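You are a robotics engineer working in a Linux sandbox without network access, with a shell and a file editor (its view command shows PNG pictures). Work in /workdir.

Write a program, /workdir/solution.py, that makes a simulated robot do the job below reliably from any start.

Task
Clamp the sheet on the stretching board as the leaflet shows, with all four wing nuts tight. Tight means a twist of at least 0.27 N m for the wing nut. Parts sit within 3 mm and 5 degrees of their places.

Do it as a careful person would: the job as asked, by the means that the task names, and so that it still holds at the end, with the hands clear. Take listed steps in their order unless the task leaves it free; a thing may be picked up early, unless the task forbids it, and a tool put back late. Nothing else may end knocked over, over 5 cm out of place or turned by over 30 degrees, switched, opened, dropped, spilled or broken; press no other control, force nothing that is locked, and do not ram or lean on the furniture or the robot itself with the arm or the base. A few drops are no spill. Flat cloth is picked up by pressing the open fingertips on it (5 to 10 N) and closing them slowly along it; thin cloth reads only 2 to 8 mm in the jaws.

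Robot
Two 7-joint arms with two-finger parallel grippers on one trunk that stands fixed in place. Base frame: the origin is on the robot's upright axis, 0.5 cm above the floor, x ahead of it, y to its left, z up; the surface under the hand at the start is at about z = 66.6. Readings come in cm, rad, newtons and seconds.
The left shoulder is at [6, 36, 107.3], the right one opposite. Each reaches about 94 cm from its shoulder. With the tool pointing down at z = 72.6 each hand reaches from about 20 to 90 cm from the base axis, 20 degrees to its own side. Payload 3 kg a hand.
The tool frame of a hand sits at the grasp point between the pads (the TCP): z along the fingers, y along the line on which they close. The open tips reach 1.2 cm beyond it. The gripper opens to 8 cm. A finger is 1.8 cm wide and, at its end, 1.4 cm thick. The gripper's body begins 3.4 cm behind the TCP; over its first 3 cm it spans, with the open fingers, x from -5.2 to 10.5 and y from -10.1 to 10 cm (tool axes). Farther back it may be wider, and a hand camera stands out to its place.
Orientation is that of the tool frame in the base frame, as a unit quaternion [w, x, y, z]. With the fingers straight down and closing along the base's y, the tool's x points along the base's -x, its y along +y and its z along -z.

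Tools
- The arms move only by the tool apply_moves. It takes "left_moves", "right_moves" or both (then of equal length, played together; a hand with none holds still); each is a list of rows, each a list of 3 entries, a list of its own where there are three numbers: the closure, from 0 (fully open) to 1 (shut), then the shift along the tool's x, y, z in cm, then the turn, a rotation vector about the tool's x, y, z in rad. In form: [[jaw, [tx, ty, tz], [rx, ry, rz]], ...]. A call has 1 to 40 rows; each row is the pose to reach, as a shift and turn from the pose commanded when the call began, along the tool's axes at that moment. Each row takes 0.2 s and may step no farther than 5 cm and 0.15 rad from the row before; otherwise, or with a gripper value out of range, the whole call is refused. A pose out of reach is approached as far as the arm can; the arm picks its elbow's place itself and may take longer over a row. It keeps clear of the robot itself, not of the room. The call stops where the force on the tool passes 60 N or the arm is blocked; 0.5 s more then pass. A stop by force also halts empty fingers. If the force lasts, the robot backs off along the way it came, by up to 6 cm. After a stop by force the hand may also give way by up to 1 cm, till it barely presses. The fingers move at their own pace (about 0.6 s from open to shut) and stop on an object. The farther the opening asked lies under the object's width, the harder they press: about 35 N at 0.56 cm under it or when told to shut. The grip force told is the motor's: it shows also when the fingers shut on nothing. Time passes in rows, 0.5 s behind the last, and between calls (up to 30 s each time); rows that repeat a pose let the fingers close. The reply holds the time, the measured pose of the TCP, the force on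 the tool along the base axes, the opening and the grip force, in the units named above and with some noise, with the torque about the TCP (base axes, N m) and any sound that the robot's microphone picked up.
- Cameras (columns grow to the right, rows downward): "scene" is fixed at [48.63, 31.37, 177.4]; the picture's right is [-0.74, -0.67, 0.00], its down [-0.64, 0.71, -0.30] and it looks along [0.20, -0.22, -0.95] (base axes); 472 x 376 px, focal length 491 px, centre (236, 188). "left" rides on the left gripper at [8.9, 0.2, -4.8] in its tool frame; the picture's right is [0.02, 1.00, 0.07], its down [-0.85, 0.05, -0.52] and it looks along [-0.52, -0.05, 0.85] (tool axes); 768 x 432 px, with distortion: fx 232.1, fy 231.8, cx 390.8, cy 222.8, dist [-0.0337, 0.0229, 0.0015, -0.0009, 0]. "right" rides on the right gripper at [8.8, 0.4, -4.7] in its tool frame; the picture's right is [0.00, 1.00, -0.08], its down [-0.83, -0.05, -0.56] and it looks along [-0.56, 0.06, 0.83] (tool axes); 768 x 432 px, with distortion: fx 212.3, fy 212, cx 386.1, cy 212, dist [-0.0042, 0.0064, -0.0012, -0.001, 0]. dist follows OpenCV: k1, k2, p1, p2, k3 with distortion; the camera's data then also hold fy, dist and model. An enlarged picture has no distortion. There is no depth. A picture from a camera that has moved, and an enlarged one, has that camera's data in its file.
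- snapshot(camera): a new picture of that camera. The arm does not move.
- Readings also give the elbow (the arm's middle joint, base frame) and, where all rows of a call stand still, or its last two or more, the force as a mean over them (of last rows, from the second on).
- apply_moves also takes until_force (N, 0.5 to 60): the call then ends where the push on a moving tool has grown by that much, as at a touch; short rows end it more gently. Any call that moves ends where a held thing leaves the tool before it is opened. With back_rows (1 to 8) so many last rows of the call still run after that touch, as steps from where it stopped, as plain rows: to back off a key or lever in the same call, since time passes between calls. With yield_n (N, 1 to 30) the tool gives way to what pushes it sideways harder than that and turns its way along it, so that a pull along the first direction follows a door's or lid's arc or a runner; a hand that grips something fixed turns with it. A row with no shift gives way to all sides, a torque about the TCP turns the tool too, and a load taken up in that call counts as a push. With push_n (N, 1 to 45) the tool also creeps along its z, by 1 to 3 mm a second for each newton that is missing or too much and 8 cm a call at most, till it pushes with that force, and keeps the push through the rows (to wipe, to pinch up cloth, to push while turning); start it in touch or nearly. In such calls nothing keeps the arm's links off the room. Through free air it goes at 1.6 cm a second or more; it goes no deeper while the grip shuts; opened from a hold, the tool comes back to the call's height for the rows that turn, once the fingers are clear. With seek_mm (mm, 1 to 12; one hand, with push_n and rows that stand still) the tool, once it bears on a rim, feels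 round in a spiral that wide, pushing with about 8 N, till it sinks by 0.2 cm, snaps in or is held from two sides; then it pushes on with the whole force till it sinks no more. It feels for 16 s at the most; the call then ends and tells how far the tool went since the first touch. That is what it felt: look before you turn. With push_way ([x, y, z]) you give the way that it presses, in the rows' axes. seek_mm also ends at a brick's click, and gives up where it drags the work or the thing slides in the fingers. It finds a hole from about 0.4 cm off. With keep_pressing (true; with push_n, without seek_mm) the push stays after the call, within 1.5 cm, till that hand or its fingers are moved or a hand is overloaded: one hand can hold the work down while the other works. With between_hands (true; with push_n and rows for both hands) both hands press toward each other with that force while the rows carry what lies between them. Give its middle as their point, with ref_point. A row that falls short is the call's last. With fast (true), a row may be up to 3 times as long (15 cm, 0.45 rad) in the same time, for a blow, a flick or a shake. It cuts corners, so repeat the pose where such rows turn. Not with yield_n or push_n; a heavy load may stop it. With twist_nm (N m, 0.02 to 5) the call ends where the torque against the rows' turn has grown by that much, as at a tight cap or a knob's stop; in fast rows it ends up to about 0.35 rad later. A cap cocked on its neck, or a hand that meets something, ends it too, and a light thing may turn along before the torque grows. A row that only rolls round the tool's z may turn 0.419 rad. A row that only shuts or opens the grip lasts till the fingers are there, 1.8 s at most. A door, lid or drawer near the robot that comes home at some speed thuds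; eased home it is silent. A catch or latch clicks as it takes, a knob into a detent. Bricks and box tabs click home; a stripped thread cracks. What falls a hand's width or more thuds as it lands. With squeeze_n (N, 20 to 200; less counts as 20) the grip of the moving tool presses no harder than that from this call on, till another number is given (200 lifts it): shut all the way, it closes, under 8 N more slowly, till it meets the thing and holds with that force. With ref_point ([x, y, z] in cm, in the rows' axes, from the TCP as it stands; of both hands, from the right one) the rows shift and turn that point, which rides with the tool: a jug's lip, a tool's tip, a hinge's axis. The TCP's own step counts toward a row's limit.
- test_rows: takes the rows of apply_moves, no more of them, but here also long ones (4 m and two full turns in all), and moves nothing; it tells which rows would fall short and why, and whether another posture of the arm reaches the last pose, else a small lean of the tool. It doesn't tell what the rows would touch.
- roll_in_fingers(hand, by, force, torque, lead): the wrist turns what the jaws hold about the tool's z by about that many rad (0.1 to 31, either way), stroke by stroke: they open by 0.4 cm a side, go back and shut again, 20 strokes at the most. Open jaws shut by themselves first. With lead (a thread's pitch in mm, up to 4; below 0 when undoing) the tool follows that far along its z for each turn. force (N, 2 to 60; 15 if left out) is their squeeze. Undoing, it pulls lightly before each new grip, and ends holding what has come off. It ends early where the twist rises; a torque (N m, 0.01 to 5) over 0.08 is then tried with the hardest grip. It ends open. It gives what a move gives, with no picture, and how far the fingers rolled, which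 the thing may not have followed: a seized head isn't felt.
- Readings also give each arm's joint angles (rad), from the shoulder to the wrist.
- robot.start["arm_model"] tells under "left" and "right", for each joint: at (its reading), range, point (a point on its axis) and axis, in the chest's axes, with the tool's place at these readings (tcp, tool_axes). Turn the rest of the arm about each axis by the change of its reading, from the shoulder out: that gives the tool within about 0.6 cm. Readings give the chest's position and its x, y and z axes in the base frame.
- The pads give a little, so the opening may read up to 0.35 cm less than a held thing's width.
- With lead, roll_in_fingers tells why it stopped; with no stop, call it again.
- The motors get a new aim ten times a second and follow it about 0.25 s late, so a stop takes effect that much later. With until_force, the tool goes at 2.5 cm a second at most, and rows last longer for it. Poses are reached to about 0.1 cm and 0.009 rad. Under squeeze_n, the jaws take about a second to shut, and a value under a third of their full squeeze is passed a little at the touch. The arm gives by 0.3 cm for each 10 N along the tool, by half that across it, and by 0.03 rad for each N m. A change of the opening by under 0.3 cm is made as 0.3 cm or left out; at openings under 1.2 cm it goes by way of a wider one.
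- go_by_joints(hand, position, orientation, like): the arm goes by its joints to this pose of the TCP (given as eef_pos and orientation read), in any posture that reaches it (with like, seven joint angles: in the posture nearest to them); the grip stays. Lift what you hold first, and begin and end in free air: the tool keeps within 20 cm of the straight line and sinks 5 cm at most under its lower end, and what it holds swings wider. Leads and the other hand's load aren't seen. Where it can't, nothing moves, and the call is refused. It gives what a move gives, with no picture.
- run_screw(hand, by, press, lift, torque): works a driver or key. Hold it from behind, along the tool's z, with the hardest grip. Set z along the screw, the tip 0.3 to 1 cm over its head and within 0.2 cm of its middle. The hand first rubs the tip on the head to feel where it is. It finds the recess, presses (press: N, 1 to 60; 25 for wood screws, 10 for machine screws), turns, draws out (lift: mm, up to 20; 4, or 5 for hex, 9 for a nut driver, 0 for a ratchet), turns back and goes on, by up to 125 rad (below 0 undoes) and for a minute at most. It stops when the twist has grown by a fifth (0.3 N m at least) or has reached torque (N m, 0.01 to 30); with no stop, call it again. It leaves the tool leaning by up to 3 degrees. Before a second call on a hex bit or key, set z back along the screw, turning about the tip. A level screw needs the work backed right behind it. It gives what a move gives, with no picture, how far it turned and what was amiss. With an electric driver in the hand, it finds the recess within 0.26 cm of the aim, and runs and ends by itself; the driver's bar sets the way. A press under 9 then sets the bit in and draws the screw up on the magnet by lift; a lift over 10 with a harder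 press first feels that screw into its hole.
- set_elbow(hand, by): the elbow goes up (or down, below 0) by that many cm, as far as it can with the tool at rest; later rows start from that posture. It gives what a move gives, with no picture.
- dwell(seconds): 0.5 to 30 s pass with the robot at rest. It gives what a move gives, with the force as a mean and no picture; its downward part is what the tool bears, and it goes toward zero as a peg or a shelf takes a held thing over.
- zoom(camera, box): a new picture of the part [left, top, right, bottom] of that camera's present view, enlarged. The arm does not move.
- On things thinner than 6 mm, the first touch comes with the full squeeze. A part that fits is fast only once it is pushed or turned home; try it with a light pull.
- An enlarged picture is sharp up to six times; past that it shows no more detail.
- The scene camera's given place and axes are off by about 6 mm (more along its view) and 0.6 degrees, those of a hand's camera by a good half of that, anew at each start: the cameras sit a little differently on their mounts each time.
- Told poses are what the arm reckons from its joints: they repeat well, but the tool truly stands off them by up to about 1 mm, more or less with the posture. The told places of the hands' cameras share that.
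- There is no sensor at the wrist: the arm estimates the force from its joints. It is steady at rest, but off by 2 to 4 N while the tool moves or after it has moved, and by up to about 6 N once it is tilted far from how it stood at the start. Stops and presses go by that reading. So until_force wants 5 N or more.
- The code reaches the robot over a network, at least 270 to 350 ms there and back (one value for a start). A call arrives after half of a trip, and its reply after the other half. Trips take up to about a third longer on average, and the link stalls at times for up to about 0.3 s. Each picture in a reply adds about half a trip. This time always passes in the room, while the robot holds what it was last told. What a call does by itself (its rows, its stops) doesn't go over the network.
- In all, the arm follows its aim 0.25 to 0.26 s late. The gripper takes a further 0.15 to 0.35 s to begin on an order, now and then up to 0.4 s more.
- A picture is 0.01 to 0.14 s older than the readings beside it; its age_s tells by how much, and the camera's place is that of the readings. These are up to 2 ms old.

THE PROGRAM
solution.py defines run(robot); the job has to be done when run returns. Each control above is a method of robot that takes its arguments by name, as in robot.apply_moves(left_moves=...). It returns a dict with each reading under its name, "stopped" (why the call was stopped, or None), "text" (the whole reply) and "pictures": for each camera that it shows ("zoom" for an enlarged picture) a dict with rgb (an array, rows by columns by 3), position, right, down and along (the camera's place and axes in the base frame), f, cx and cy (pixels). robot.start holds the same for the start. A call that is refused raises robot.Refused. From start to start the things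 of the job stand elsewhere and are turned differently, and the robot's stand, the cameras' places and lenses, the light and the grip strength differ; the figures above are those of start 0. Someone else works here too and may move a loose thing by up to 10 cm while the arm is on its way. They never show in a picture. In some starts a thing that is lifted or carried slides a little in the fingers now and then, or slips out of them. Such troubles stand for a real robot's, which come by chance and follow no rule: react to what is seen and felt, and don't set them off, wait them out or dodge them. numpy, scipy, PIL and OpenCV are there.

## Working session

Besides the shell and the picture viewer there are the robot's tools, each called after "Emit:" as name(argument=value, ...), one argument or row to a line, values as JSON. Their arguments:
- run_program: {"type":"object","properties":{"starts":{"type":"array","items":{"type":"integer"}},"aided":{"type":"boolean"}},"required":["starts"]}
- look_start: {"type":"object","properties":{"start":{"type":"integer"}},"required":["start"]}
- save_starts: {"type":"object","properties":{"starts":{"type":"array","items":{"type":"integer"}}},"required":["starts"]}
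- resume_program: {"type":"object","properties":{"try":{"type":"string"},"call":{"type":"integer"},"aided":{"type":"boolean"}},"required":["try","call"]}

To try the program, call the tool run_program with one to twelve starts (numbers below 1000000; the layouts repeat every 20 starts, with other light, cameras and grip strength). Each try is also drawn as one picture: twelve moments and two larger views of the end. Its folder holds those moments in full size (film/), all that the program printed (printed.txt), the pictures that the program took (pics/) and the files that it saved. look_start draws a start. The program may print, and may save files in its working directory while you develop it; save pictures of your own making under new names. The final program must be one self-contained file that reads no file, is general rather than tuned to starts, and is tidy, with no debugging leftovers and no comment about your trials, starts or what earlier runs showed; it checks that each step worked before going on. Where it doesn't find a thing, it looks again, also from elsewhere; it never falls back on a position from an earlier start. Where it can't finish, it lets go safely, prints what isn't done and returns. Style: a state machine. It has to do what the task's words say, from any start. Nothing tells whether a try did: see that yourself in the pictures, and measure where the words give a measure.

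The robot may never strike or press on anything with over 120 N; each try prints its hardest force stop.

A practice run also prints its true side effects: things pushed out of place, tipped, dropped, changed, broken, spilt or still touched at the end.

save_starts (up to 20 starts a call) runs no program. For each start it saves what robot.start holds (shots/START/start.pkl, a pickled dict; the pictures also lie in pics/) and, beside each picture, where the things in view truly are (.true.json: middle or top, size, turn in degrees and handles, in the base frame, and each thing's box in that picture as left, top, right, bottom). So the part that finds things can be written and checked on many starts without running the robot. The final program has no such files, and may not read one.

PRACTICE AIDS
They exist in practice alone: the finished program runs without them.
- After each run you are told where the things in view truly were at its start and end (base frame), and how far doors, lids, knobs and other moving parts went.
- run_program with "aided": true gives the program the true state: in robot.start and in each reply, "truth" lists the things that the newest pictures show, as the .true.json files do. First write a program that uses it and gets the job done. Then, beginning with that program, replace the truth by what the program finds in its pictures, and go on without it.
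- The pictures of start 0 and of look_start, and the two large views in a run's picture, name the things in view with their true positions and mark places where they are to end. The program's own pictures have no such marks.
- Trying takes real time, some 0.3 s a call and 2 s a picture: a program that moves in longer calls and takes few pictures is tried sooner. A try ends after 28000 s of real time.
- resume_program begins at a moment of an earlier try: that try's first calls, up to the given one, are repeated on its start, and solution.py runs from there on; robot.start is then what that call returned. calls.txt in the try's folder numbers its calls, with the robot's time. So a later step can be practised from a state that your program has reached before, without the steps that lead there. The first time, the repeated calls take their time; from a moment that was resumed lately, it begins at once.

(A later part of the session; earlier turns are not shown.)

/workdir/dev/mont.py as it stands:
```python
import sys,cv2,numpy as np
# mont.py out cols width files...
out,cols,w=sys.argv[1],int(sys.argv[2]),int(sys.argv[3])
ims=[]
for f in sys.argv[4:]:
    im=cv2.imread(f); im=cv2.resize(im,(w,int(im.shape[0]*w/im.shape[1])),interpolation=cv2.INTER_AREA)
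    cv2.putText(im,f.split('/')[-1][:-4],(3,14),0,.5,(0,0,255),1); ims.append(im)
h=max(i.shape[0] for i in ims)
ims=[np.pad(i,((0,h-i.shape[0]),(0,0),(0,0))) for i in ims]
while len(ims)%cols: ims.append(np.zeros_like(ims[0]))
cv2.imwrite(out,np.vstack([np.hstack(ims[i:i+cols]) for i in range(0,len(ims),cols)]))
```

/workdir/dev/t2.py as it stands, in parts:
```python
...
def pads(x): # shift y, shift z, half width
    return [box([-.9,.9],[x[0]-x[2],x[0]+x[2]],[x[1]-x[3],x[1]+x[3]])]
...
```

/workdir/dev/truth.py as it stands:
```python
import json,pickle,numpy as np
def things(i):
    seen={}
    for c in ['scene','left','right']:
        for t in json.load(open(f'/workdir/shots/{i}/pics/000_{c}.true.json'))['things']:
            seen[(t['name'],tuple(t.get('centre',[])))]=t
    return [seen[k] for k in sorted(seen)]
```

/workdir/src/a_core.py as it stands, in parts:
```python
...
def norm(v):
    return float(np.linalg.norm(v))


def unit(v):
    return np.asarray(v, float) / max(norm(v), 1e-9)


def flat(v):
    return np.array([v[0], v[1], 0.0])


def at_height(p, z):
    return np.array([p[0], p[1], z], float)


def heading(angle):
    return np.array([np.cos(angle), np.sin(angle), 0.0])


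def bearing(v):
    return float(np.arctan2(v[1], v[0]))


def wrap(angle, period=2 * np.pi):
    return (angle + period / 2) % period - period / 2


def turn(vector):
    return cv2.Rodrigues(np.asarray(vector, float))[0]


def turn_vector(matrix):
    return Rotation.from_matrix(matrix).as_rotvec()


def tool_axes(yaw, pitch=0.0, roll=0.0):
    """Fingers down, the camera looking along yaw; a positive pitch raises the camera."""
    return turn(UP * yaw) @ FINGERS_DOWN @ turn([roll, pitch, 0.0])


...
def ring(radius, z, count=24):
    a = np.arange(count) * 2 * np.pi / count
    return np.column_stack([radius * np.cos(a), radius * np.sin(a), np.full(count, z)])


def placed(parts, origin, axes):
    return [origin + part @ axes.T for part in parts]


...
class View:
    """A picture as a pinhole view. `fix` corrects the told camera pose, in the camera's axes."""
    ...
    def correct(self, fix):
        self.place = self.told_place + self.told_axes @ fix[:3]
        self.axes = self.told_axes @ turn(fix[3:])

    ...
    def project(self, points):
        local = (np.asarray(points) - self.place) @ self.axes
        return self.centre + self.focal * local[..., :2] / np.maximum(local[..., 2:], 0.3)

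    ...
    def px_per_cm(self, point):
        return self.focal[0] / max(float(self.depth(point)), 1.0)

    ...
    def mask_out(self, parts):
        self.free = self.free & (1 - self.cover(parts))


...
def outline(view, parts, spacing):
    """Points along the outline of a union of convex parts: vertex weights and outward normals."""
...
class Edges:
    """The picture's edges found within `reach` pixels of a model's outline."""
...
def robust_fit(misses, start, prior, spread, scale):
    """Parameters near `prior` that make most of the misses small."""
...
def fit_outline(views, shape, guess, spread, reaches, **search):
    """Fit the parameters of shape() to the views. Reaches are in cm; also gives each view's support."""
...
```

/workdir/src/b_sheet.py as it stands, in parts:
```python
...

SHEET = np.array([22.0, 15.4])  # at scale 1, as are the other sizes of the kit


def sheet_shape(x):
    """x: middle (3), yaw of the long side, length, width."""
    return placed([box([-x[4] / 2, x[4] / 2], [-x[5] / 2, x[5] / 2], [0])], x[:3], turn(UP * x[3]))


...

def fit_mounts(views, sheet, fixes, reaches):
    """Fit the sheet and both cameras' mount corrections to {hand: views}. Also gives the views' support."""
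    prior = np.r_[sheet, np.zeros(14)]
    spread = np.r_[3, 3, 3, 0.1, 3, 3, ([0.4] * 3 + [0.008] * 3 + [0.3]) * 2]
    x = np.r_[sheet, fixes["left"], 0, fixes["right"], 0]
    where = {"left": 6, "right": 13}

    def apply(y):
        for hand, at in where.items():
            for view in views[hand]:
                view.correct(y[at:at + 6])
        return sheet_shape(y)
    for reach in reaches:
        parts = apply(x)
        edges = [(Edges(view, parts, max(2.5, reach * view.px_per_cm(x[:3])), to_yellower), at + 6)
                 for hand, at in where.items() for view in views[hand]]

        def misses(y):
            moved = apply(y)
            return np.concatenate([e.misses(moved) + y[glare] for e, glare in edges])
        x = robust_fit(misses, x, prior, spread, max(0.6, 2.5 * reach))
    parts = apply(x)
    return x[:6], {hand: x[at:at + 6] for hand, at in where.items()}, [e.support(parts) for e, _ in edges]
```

View /workdir/tmp/m.png

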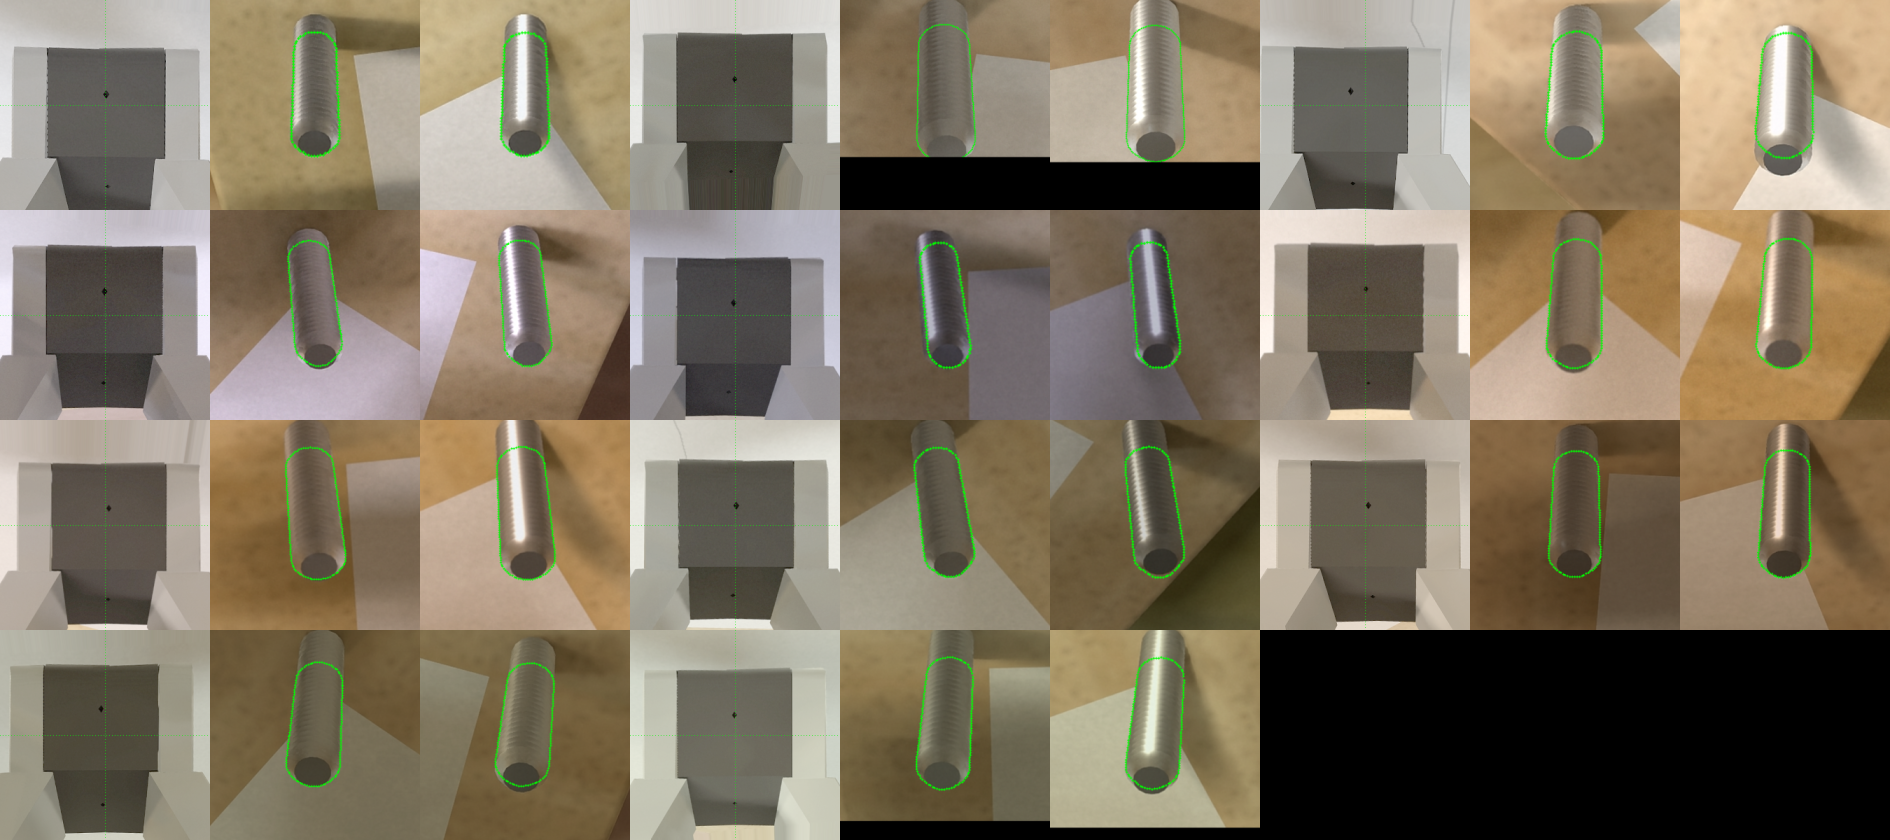

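```bash
cd /workdir/dev; python3 -c "
from truth import *
A=[]
for i in range(20):
    T={t['name']:t for t in things(i)}; b=T['stretching board']; k=b['size'][0]/26.4; kz=b['size'][2]/4.1
    tr=T['wing nut tray']; lf=T.get('stretcher leaflet')
    A.append(np.concatenate([np.array(T[n]['size'])/[k,k,kz] for n in ('stretching board','long clamp bar','short clamp bar','wing nut','wing nut tray')]+[[(T['long clamp bar']['foot_top_z'][0]-b['foot_top_z'][0])/kz]]))
    if lf: print(i,np.round(np.array(lf['size'])/[k,k,kz],1),end=';')
np.set_printoptions(precision=3,suppress=True,linewidth=170); print();print(np.mean(A,0));print(np.std(A,0))"
cd ..; cat > src/c_rig.py <<'EOF'


# ------------------------------------------------------------------ the robot


class Trouble(Exception):
    """A step didn't work out; the state machine looks again and retries."""


def shoulder(hand):
    return np.array([6.0, 36.0 * SIDE[hand], 107.3])


def reach_left(hand, place, axes=FINGERS_DOWN):
    """By how many cm the arm could stretch farther than it must for this pose."""
    back = shoulder(hand) - (place - 20.7 * axes[:, 2])
    along = back @ axes[:, 2]
    return 71.9 - np.hypot(along, np.sqrt(max(back @ back - along ** 2, 0.0)) - 8.8)


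def lean_and_yaw(hand, place, axes):
    """The tool's lean from upright, its yaw unwrapped into the wrist's range, and the turn left there."""
    tip = np.cross(-UP, axes[:, 2])
    lean = unit(tip) * np.arctan2(norm(tip), -axes[2, 2])
    middle = bearing(place - shoulder(hand)) - SIDE[hand] * np.pi / 4
    off = wrap(bearing(-(turn(-lean) @ axes)[:, 0]) - middle)
    return lean, middle + off, 2.86 - abs(off)


def finger_parts(width):
    """The fingers and the underside of the gripper in tool axes, a little too large."""
    parts = [box([-1.6, 1.6], [-10, 10], [-3.2, -8])]
    for side in (1, -1):
        face = width / 2 - 0.05
        parts.append(box([-1, 1], [side * face, side * (face + 1.55)], [-0.7, TIP]))
        parts.append(np.vstack([box([-1, 1], [side * (face + 0.7), side * (face + 1.8)], [-0.5]),
                                box([-1.2, 1.2], [side * (face + 1.2), side * (face + 3.0)], [-3.4])]))
    return parts


class Rig:
    """The two arms and their cameras, commanded in base coordinates."""

    def __init__(self, robot):
        self.robot = robot
        self.now = dict(robot.start)
        self.jaw = {hand: float(np.clip(1 - self.width(hand) / 8, 0, 1)) for hand in HANDS}
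        self.fix = {camera: np.zeros(6) for camera in HANDS + ("scene",)}
        self.mounts = {hand: [] for hand in HANDS}
        self.lens = {}

    def call(self, control, **arguments):
        try:
            reply = getattr(self.robot, control)(**arguments)
        except self.robot.Refused as refusal:
            raise Trouble(f"{control} was refused: {refusal}") from refusal
        self.now.update(reply)
        return reply

    def pose(self, hand):
        w, x, y, z = self.now[hand + "_orientation"]
        return np.array(self.now[hand + "_eef_pos"], float), Rotation.from_quat([x, y, z, w]).as_matrix()

    def width(self, hand):
        return float(self.now[hand + "_gripper_width"])

    def force(self, hand):
        return np.array(self.now[hand + "_force"], float)

    def rows(self, hand, rows, **options):
        """Play (jaw, shift, turn) rows; gives why they were stopped, or None."""
        self.jaw[hand] = rows[-1][0]
        rows = [[float(jaw), [float(v) for v in shift], [float(v) for v in spin]] for jaw, shift, spin in rows]
        return self.call("apply_moves", **{hand + "_moves": rows}, **options)["stopped"]

    def move(self, hand, place, axes=None, step=3.5, hold=0, opening=None, **options):
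        """Go in a straight line, `step` cm a row; gives why that was stopped, or None."""
        jaw = self.jaw[hand] if opening is None else 1 - min(opening, 8.0) / 8
        for _ in range(4):
            start, start_axes = self.pose(hand)
            axes = start_axes if axes is None else axes
            lean0, yaw0, _ = lean_and_yaw(hand, start, start_axes)
            lean1, yaw1, _ = lean_and_yaw(hand, place, axes)
            count = int(max(norm(place - start) / step, np.hypot(norm(lean1 - lean0), yaw1 - yaw0) / 0.115)) + 1
            shares = [(i + 1) / count for i in range(min(count, 40 - hold))]
            shares = [s for s in shares if s * (abs(yaw1 - yaw0) + norm(lean1 - lean0)) < 3.0]
            rows = [(jaw, start_axes.T @ (place - start) * s,
                     turn_vector(start_axes.T @ turn(lean0 + s * (lean1 - lean0)) @ tool_axes(yaw0 + s * (yaw1 - yaw0))))
                    for s in shares]
            stopped = self.rows(hand, rows + rows[-1:] * (hold if len(rows) == count else 0), **options)
            if stopped or len(rows) == count:
                return stopped
        return "the arm doesn't get there"

    def go(self, hand, place, axes=None, within=0.6, **how):
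        """Move through free air, and check the arrival."""
        axes = self.pose(hand)[1] if axes is None else axes
        for _ in range(3):
            stopped = self.move(hand, place, axes, **how)
            if stopped:
                raise Trouble(stopped)
            here, here_axes = self.pose(hand)
            miss = max(norm(here - place), 8 * norm(turn_vector(here_axes.T @ axes)))
            if miss < within:
                return
        if miss > max(within, 0.4):
            raise Trouble(f"the {hand} hand fell short by {miss:.1f} cm")

    def touch_down(self, hand, lowest, force=6.0, step=0.2):
        """Sink straight down, to the height `lowest` at most; tells whether something was met."""
        return self.move(hand, at_height(self.pose(hand)[0], lowest), step=step, until_force=force) is not None

    def set_jaws(self, hand, opening, **options):
        self.rows(hand, [(1 - min(opening, 8.0) / 8, np.zeros(3), np.zeros(3))] * 2, **options)
        return self.width(hand)

    def mount(self, hand):
        """The camera's corrected place and axes in the tool frame."""
        place = np.mean([m[0] for m in self.mounts[hand]], axis=0)
        axes = Rotation.from_matrix(np.mean([m[1] for m in self.mounts[hand]], axis=0)).as_matrix()
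        return place + axes @ self.fix[hand][:3], axes @ turn(self.fix[hand][3:])

    def tool_in(self, hand, view):
        """The tool's pose when the view was taken; the camera's data are finer than the readings."""
        place, axes = self.mount(hand)
        tool = view.axes @ axes.T
        return view.place - tool @ place, tool

    def picture(self, camera, around=None):
        """A new view; a hand camera's is enlarged to the points `around`, if given."""
        if around is None:
            view = View(self.call("snapshot", camera=camera)["pictures"][camera], self.fix[camera])
            self.lens[camera] = view
        else:
            reply = self.call("zoom", camera=camera, box=self._frame(camera, around))
            view = View(reply["pictures"]["zoom"], self.fix[camera])
        if camera in HANDS:
            place, axes = self.pose(camera)
            if len(self.mounts[camera]) < 8:
                self.mounts[camera].append((axes.T @ (view.told_place - place), axes.T @ view.told_axes))
            view.mask_out(placed(finger_parts(self.width(camera)), place, axes))
        return view

    def _frame(self, hand, points):
        (place, axes), (eye, eye_axes), lens = self.pose(hand), self.mount(hand), self.lens[hand]
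        local = ((points - place) @ axes - eye) @ eye_axes
        pixels = lens.centre + lens.focal * local[:, :2] / np.maximum(local[:, 2:], 0.5)
        low = np.clip(pixels.min(axis=0), 0, lens.size - 40)
        high = np.clip(pixels.max(axis=0), low + 40, lens.size)
        return [int(v) for v in (*low, *high)]

    def view_place(self, hand, target, axes, distance, rise=0.08):
        """Where the TCP is when the camera sees the target from that distance, a little above its middle."""
        eye, eye_axes = self.mount(hand)
        return target - axes @ (eye + distance * eye_axes @ unit([0, -rise, 1]))
EOF
python3 - <<'EOF'
s=open('/workdir/src/b_sheet.py').read()
s=s[:s.index('def fit_mounts')]+'''def fit_mounts(views, pads, sheet, fixes, reaches):
    """Fit the sheet and the cameras' mount corrections; also gives the least support of each hand's views.

    views: {hand: views of the sheet}; pads: {hand: (view, tool place, tool axes) with the jaws shut}.
    """
    prior = np.r_[sheet, np.zeros(14)]
    spread = np.r_[3, 3, 3, 0.1, 3, 3, ([0.3] * 3 + [0.004] * 3 + [0.1]) * 2]
    x = np.r_[sheet, fixes["left"], 0, fixes["right"], 0]
    where = {"left": 6, "right": 13}
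    faces = {hand: placed([PAD_FACE], place, axes) for hand, (_, place, axes) in pads.items()}

    def apply(y):
        for hand, at in where.items():
            for view in views[hand] + list(pads.get(hand, ())[:1]):
                view.correct(y[at:at + 6])
        return sheet_shape(y)
    for reach in reaches:
        parts = apply(x)
        edges = [(hand, Edges(view, parts, max(2.5, reach * view.px_per_cm(x[:3])), to_yellower))
                 for hand in HANDS for view in views[hand]]
        pad_edges = {hand: Edges(view, faces[hand], 0.6 * reach * view.px_per_cm(place), to_brighter,
                                 lambda points: (points - place) @ axes[:, 2] > -0.4)
                     for hand, (view, place, axes) in pads.items()}

        def misses(y):
            moved = apply(y)
            return np.concatenate([e.misses(moved) + y[where[hand] + 6] for hand, e in edges]
                                  + [0.5 * e.misses(faces[hand]) for hand, e in pad_edges.items()])
        x = robust_fit(misses, x, prior, spread, max(1.2, 4 * reach))
    parts = apply(x)
    support = {hand: [e.support(parts, 2.5) for h, e in edges if h == hand] for hand in HANDS}
    for hand, e in pad_edges.items():
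        support[hand].append(e.support(faces[hand], 4.0))
    return x[:6], {hand: x[at:at + 6] for hand, at in where.items()}, support
'''
s=s.replace('''SHEET = np.array([22.0, 15.4])  # at scale 1, as are the other sizes of the kit
''','''SHEET = np.array([22.05, 15.45])  # at scale 1, as are the other sizes of the kit
PAD_FACE = box([0.9], [-0.83, 0.83], [-0.6, 0.93])  # the black side of the shut pads, in tool axes
''')
open('/workdir/src/b_sheet.py','w').write(s)
EOF
cat > dev/exp1.py <<'EOF'

import pickle
np.set_printoptions(precision=3,suppress=True,linewidth=170)
def run(robot):
    rig=Rig(robot); h='right'; log=[]
    def near(name,P): return min([t for t in rig.now['truth'] if t['name']==name],key=lambda t:norm(np.array(t['centre'])-P))
    def tr(t): return (t['centre'],t['yaw'],t['tilt'])
    def show(tag):
        r=rig.now; print(tag,r['clock'],r[h+'_eef_pos'],r[h+'_force'],r[h+'_moment'],r[h+'_gripper_width'],r[h+'_grasp_force'],r[h+'_joint angles'][6],(r['stopped'] or '')[:90])
    bd=near('stretching board',0); zt=bd['foot_top_z'][0]; kz=bd['size'][2]/4.1; k=bd['size'][0]/26.4; T0=rig.now['truth']
    C=np.r_[bd['centre'][:2],zt+1.75*kz]; sheet=np.r_[C,np.radians(bd['yaw']),SHEET*k]
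    for c in HANDS: rig.picture(c)
    rig.go('left',np.array([32,42,zt+27.]))
    views={'left':[],'right':[]}
    for yaw,a,r,D in ((0,.26,0,28),(1,.14,0,25),(0,-.2,0,22),(-1,.14,0,25),(0,.2,-.35,21)):
        R=tool_axes(.4+yaw,a,r); rig.go(h,rig.view_place(h,C,R,D),R,hold=2); views[h].append(rig.picture(h,sheet_shape(sheet+[0,0,0,0,2,2])[0]))
    sheet,fx,sup=fit_mounts(views,{},sheet,rig.fix,(1.2,.6,.3,.1)); print(sheet,fx[h],np.round(sup[h],2)); rig.fix.update(fx)
    rig.go(h,C+[-3,0,7],tool_axes(.4,.3),opening=0,hold=3); p,R=rig.pose(h)
    v=rig.picture(h,p+box([-1,1],[-1.5,1.5],[-1,1.5])@R.T); v.free[:]=1
    sheet,fx,sup=fit_mounts(views,{h:(v,*rig.tool_in(h,v))},sheet,rig.fix,(.5,.25,.1)); print(sheet,fx[h],np.round(sup[h],2)); rig.fix.update(fx)
    A=turn(UP*sheet[3]); C=sheet[:3]
    def stud_shape(x): return [x+np.vstack([ring(.26*k,-1.9),ring(.26*k,-.11),ring(.185*k,0)])]
    def stud(S,yaw,low=1.7):
        vs=[]
        for s in (-1,1):
            R=tool_axes(yaw); rig.go(h,S+UP*3.2-heading(yaw)*2.5+s*4.5*R[:,1],R,hold=2,opening=0); vs.append(rig.picture(h,S+box([-1.3,1.3],[-1.3,1.3],[-2,.5])))
        x,sup=fit_outline(vs,stud_shape,S,[.3]*3,(.3,.15,.06,.03),wanted=lambda P:P[:,2]>S[2]-low); print('stud',x,x-S,np.round(sup,2)); return x
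    W,H=2.43*k,1.39*kz
    def bar_parts(kind):
        L=(25.28 if kind=='long' else 18.72)*k/2
        return [box([-L+W,L-W],[-W/2,W/2],[0,H]),box([-L,L],[-W/2,W/2],[H/2,H] if kind=='long' else [0,H/2])]
    def place(kind,Sn,Sf):
        yaw=bearing(Sf-Sn); Sn,Sf=stud(Sn,yaw,1.4),stud(Sf,yaw,1.4); yaw=bearing(Sf-Sn); print('spacing',norm(flat(Sf-Sn))/k)
        t=min([t for t in T0 if t['name']==kind+' clamp bar'],key=lambda t:t['centre'][1]); L=t['size'][0]/2
        by=wrap(np.radians(t['yaw']),np.pi); off=L-8.0; R=tool_axes(by); g=at_height(t['centre']-heading(by)*off,t['foot_top_z'][0]+TIP+.15)
        zc=Sn[2]+2.8
        rig.go(h,at_height(g,zc),R,opening=W+.8); rig.go(h,g+UP*2,R,within=.08); rig.touch_down(h,g[2]); show('down')
        rig.set_jaws(h,0,squeeze_n=200); show('shut'); zb=rig.pose(h)[0][2]-t['foot_top_z'][0]
        rig.go(h,at_height(g,zc),step=2)
        R=tool_axes(yaw); M=(Sn+Sf)/2; inward=unit(flat(C-M))
        rig.go(h,at_height(M-heading(yaw)*(off-2.5)+inward*5,zc),R,hold=2)
        x=np.array([-off,0,zb,0,0,0.])
        def inhand(x):
            p,R=rig.pose(h); v=rig.picture(h,p+box([0,9.5],[-2,2],[0,1])@R.T); p,R=rig.tool_in(h,v)
            shape=lambda x: placed(bar_parts(kind),p+R@x[:3],R@turn(x[3:])@FINGERS_DOWN)
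            y,sup=fit_outline([v],shape,x,[.5,.1,.1,.01,.03,.02],(.4,.15,.06,.03)); print('inhand',y,sup,tr(near(kind+' clamp bar',p)))
            log.append((v,shape(y))); return y,p,R
        x,p,R=inhand(x)
        B=turn(UP*yaw); Rt=B@(turn(x[3:])@FINGERS_DOWN).T; lap=H/2 if kind=='long' else 0
        pt=at_height(M,M[2]+.4-lap)-Rt@x[:3]
        rig.go(h,pt+UP*1,Rt); rig.go(h,pt,Rt,within=.04,hold=1,step=.5)
        for i in range(3):
            y,p,R=inhand(x); e=turn_vector(R.T@Rt); print('err',pt-p,e)
            if norm(pt-p)<.03 and abs(e[2])<.001: break
            rig.rows(h,[(1,R.T@(pt-p),e)]*3)
        rig.touch_down(h,pt[2]-1,force=8,step=.08); show('in'); y,p,R=inhand(x); print('err',pt-p,turn_vector(R.T@Rt))
        rig.touch_down(h,C[2]+x[2]-.2,force=8,step=.15); show('in2'); print('left',rig.pose(h)[0][2]-C[2]-x[2]); inhand(x)
        rig.set_jaws(h,W+1); rig.go(h,at_height(pt,zc+1)); rig.picture(h); print(tr(near(kind+' clamp bar',p)),tr(near('stretching board',0)))
    studs=sorted([C+A@[11.43*k*i,8.15*k*j,2.33*kz] for i in (1,-1) for j in (1,-1)],key=lambda s:s[1])
    rn,rf=sorted(studs[:2],key=lambda s:s[0]); ln,lf=sorted(studs[2:],key=lambda s:s[0])
    place('short',rn,rf); place('long',rn,ln)
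    ims=[]
    for v,parts in log:
        im=v.rgb.copy(); w,n=outline(v,parts,8.)
        for u in v.project(w@np.vstack(parts)):
            if abs(u).max()<3000: cv2.circle(im,tuple(np.round(u).astype(int)),1,(0,255,0),-1)
        cv2.imwrite('o%02d.png'%len(ims),im[...,::-1]); ims.append(0)
    # a nut
    t=min([t for t in T0 if t['name']=='wing nut'],key=lambda t:t['centre'][1]); a=-.42
    for i in range(2):
        c=np.array(t['centre']); ax=np.radians(t['yaw']-90); R=tool_axes(ax+np.pi,a); hh=1.2*np.cos(a)+.9*abs(np.sin(a))
        p=c+heading(ax)*.45-R[:,2]*(hh-.67)/np.cos(a); rig.go(h,p+UP*6,R,opening=4.6); rig.picture(h); t=near('wing nut',c)
    rig.go(h,p,R,step=1); rig.set_jaws(h,0,squeeze_n=25); rig.go(h,p+UP*7)
    rig.go(h,C+UP*7,tool_axes(0)); rig.go(h,C+UP*5,tool_axes(-1.2,.88)); rig.touch_down(h,C[2]+1); rig.set_jaws(h,5); rig.go(h,C+UP*6)
    for yaw in (-1.2,0.4,1.2,1.94):
        R=tool_axes(yaw); rig.go(h,C+UP*4,R,hold=2,opening=8); rig.picture(h,C+box([-2.2,2.2],[-2.2,2.2],[0,2]))
    t=near('wing nut',C); print(tr(t))
    S=stud(rn,.4,.8)
    print('STATE',dict(S=S.tolist(),fix=rig.fix[h].tolist(),nut=t['centre'],yaw=t['yaw'],C=C.tolist()))
EOF
cat src/[a-c]*.py dev/exp1.py > solution.py
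```

```text
1 [36.8 16.9 23.8];3 [39.1 17.9 23.3];4 [38.4 17.6 24. ];6 [38.2 17.5 23.3];7 [38.5 17.6 25. ];9 [39.3 18.  23.6];10 [37.6 17.2 23.6];12 [37.3 17.1 23.1];13 [39.  17.9 23.7];14 [39.3 18.  24.9];16 [38.7 17.7 23.4];18 [38.6 17.7 24.5];19 [37.4 17.2 24.4];
[26.4   19.911  4.1   25.276  2.418  1.398 18.71   2.418  1.398  3.256  1.305  1.74  18.179 28.133  1.146  0.516]
[0.    0.032 0.    0.038 0.028 0.029 0.034 0.028 0.029 0.031 0.023 0.029 0.035 0.042 0.028 0.025]
```

Emit:
run_program(
  starts=[7],
  aided=true,
)

```text
start 7: the program ran to its end; ended at 170 s after 103 calls; force stops 0; side effects: none; picture: runs/010_start7/film.png
truly, at the start (base frame, cm): stretching board middle [50.7, 5.9, 66.4], turned 83.0 degrees; short clamp bar middle [47.2, 31.6, 65.7], turned -177.0 degrees; long clamp bar middle [48.2, 25.7, 65.7], turned 4.0 degrees; short clamp bar middle [43.1, -27.8, 65.7], turned -167.0 degrees; long clamp bar middle [44.0, -21.8, 65.7], turned -173.0 degrees; wing nut middle [61.2, 31.1, 65.7], turned 81.0 degrees; wing nut middle [46.3, 37.4, 65.7], turned -169.0 degrees; wing nut middle [56.6, -28.1, 65.7], turned -26.0 degrees; wing nut middle [49.3, -38.9, 65.2], turned 26.0 degrees; clamp bar tray middle [49.3, 31.8, 65.1], turned -90.0 degrees; stretcher leaflet middle [78.0, 4.7, 76.1], turned -105.0 degrees; wing nut tray middle [44.2, -26.1, 65.1], turned -83.0 degrees
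truly, at the end (base frame, cm): stretching board middle [50.7, 5.9, 66.4], turned 83.0 degrees; short clamp bar middle [47.2, 31.6, 65.7], turned -177.0 degrees; long clamp bar middle [48.2, 25.7, 65.7], turned 4.0 degrees; short clamp bar middle [49.1, -5.8, 66.8], turned 173.0 degrees; long clamp bar middle [42.4, 7.0, 66.8], turned -97.0 degrees; wing nut middle [61.2, 31.1, 65.7], turned 81.0 degrees; wing nut middle [46.3, 37.4, 65.7], turned -169.0 degrees; wing nut middle [56.4, -28.0, 65.7], turned -26.0 degrees; wing nut middle [50.5, 6.3, 67.0], turned -159.0 degrees; wing nut tray middle [44.2, -26.1, 65.1], turned -83.0 degrees; clamp bar tray middle [49.3, 31.8, 65.1], turned -90.0 degrees; stretcher leaflet middle [78.0, 4.7, 76.1], turned -105.0 degrees
013 -0.04  -0.017] [ 0.003 -0.003  0.003]
inhand [-1.659 -0.01   1.447  0.007  0.004  0.006] [0.9428571428571428] ([49.0, -5.8, 69.5], 172.0, 0)
err [0.063 0.034 0.001] [-0.002  0.004 -0.005]
in 64.6 [47.53, -5.6, 69.19] [0.5, 1.3, 2.2] [0.15, 0.06, 0.12] 2.44 36.7 0.777 
inhand [-1.659 -0.001  1.439  0.003  0.002  0.005] [0.9431818181818182] ([49.1, -5.8, 68.5], 173.0, 0)
err [-0.054  0.027  0.991] [-0.002  0.004  0.002]
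in2 68.4 [47.52, -5.58, 67.51] [-2.8, -0.3, 6.1] [0.09, -0.15, 0.44] 2.44 36.8 0.775 
left -0.091525658437978
inhand [-1.659 -0.001  1.442  0.002  0.003  0.005] [0.9367816091954023] ([49.1, -5.8, 66.8], 173.0, 0)
([49.1, -5.8, 66.8], 173.0, 0) ([50.7, 5.9, 66.4], 83.0, 0)
stud [40.829 -4.672 68.293] [ 0.083 -0.019 -0.012] [0.86 0.99]
stud [43.915 18.733 68.329] [-0.027 -0.037  0.025] [1. 1.]
spacing 22.829134614809256
down 92.4 [39.07, -22.41, 66.36] [-1.7, -0.3, 1.4] [0.21, -0.09, 0.61] 3.3 0.1 0.456 
shut 94.0 [39.07, -22.41, 66.29] [-1.8, -1.2, 2.0] [0.14, -0.57, 0.14] 2.46 37.3 0.456 
inhand [-4.933 -0.022  1.378 -0.001  0.006  0.004] [1.0] ([47.6, 8.8, 70.5], -98.0, 0)
inhand [-4.937 -0.033  1.319 -0.002  0.002  0.005] [1.0] ([42.4, 7.0, 68.8], -97.0, 1)
err [-0.092  0.036  0.045] [-0.002 -0.002 -0.001]
inhand [-4.938 -0.033  1.303 -0.002  0.001  0.005] [1.0] ([42.3, 7.1, 68.9], -97.0, 1)
err [-0.008 -0.028 -0.039] [ 0.006  0.002 -0.001]
inhand [-4.938 -0.031  1.307 -0.003  0.001  0.005] [1.0] ([42.3, 7.0, 68.9], -97.0, 1)
err [ 0.081  0.066 -0.014] [-0.007  0.003 -0.001]
in 114.1 [41.73, 2.2, 68.45] [0.4, -0.8, -0.1] [0.17, 0.05, 0.39] 2.46 37.1 -0.173 
inhand [-4.937 -0.035  1.309 -0.003  0.002  0.005] [1.0] ([42.3, 7.1, 67.9], -97.0, 1)
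err [-0.018 -0.043  0.987] [ 0.005 -0.001 -0.001]
in2 117.3 [41.73, 2.13, 67.42] [-0.9, 3.2, 3.0] [-0.3, 0.02, 0.19] 2.46 37.1 -0.164 stopped in row 8 (right hand): the force on the tool changed by as much as was asked; the 
left -0.10272390437097134
inhand [-4.937 -0.016  1.331 -0.003  0.005  0.004] [1.0] ([42.4, 7.0, 66.9], -97.0, 1)
([42.4, 7.0, 66.8], -97.0, 0) ([50.7, 5.9, 66.4], 83.0, 0)
([50.5, 6.3, 67.0], -159.0, 0)
stud [40.802 -4.728 68.379] [ 0.056 -0.075  0.074] [0.88 1.  ]
STATE {'S': [40.80208239603219, -4.72766402440527, 68.37861255846916], 'fix': [-0.22104317444581778, 0.09391869554387786, 0.3731547019444677, -0.0021297167037233463, -0.0009158224856628069, 0.009174559387663936], 'nut': [50.5, 6.3, 67.0], 'yaw': -159.0, 'C': [50.69456005616772, 5.919048456282585, 66.14509391427427]}
```

```bash
cd /workdir; d=$(ls -d runs/*|tail -1); cat $d/printed.txt; tail -1 $d/calls.txt; python3 dev/mont.py tmp/m.png 4 400 $d/o*.png
```

```text
[50.691  5.92  66.121  1.436 22.787 15.975] [-0.233  0.046  0.356 -0.004 -0.     0.008] [1. 1. 1. 1. 1.]
[50.695  5.919 66.145  1.435 22.754 15.953] [-0.221  0.094  0.373 -0.002 -0.001  0.009] [1. 1. 1. 1. 1. 1.]
stud [40.783 -4.718 68.347] [ 0.037 -0.065  0.042] [0.9  0.86]
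stud [57.48  -6.908 68.334] [0.033 0.023 0.029] [0.9 0.9]
spacing 16.284685260604526
down 43.2 [41.51, -28.18, 66.38] [-1.7, -0.9, 0.6] [0.24, -0.12, 0.38] 3.3 0.0 0.215 
shut 44.9 [41.51, -28.18, 66.39] [-0.5, -1.0, 0.5] [0.27, -0.06, 0.4] 2.44 37.1 0.215 
inhand [-1.666 -0.001  1.456  0.003  0.001  0.005] [0.9542857142857143] ([52.1, -1.1, 70.5], 173.0, 0)
inhand [-1.659 -0.004  1.45   0.004  0.003  0.005] [0.9428571428571428] ([49.1, -5.8, 69.5], 173.0, 0)
err [-0.013 -0.04  -0.018] [ 0.003 -0.003  0.003]
inhand [-1.659 -0.005  1.446  0.004  0.003  0.005] [0.9485714285714286] ([49.1, -5.8, 69.5], 173.0, 0)
err [-0.013 -0.04  -0.017] [ 0.003 -0.003  0.003]
inhand [-1.659 -0.01   1.447  0.007  0.004  0.006] [0.9428571428571428] ([49.0, -5.8, 69.5], 172.0, 0)
err [0.063 0.034 0.001] [-0.002  0.004 -0.005]
in 64.6 [47.53, -5.6, 69.19] [0.5, 1.3, 2.2] [0.15, 0.06, 0.12] 2.44 36.7 0.777 
inhand [-1.659 -0.001  1.439  0.003  0.002  0.005] [0.9431818181818182] ([49.1, -5.8, 68.5], 173.0, 0)
err [-0.054  0.027  0.991] [-0.002  0.004  0.002]
in2 68.4 [47.52, -5.58, 67.51] [-2.8, -0.3, 6.1] [0.09, -0.15, 0.44] 2.44 36.8 0.775 
left -0.091525658437978
inhand [-1.659 -0.001  1.442  0.002  0.003  0.005] [0.9367816091954023] ([49.1, -5.8, 66.8], 173.0, 0)
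([49.1, -5.8, 66.8], 173.0, 0) ([50.7, 5.9, 66.4], 83.0, 0)
stud [40.829 -4.672 68.293] [ 0.083 -0.019 -0.012] [0.86 0.99]
stud [43.915 18.733 68.329] [-0.027 -0.037  0.025] [1. 1.]
spacing 22.829134614809256
down 92.4 [39.07, -22.41, 66.36] [-1.7, -0.3, 1.4] [0.21, -0.09, 0.61] 3.3 0.1 0.456 
shut 94.0 [39.07, -22.41, 66.29] [-1.8, -1.2, 2.0] [0.14, -0.57, 0.14] 2.46 37.3 0.456 
inhand [-4.933 -0.022  1.378 -0.001  0.006  0.004] [1.0] ([47.6, 8.8, 70.5], -98.0, 0)
inhand [-4.937 -0.033  1.319 -0.002  0.002  0.005] [1.0] ([42.4, 7.0, 68.8], -97.0, 1)
err [-0.092  0.036  0.045] [-0.002 -0.002 -0.001]
inhand [-4.938 -0.033  1.303 -0.002  0.001  0.005] [1.0] ([42.3, 7.1, 68.9], -97.0, 1)
err [-0.008 -0.028 -0.039] [ 0.006  0.002 -0.001]
inhand [-4.938 -0.031  1.307 -0.003  0.001  0.005] [1.0] ([42.3, 7.0, 68.9], -97.0, 1)
err [ 0.081  0.066 -0.014] [-0.007  0.003 -0.001]
in 114.1 [41.73, 2.2, 68.45] [0.4, -0.8, -0.1] [0.17, 0.05, 0.39] 2.46 37.1 -0.173 
inhand [-4.937 -0.035  1.309 -0.003  0.002  0.005] [1.0] ([42.3, 7.1, 67.9], -97.0, 1)
err [-0.018 -0.043  0.987] [ 0.005 -0.001 -0.001]
in2 117.3 [41.73, 2.13, 67.42] [-0.9, 3.2, 3.0] [-0.3, 0.02, 0.19] 2.46 37.1 -0.164 stopped in row 8 (right hand): the force on the tool changed by as much as was asked; the 
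left -0.10272390437097134
inhand [-4.937 -0.016  1.331 -0.003  0.005  0.004] [1.0] ([42.4, 7.0, 66.9], -97.0, 1)
([42.4, 7.0, 66.8], -97.0, 0) ([50.7, 5.9, 66.4], 83.0, 0)
([50.5, 6.3, 67.0], -159.0, 0)
stud [40.802 -4.728 68.379] [ 0.056 -0.075  0.074] [0.88 1.  ]
STATE {'S': [40.80208239603219, -4.72766402440527, 68.37861255846916], 'fix': [-0.22104317444581778, 0.09391869554387786, 0.3731547019444677, -0.0021297167037233463, -0.0009158224856628069, 0.009174559387663936], 'nut': [50.5, 6.3, 67.0], 'yaw': -159.0, 'C': [50.69456005616772, 5.919048456282585, 66.14509391427427]}
103 169.9 s zoom
```

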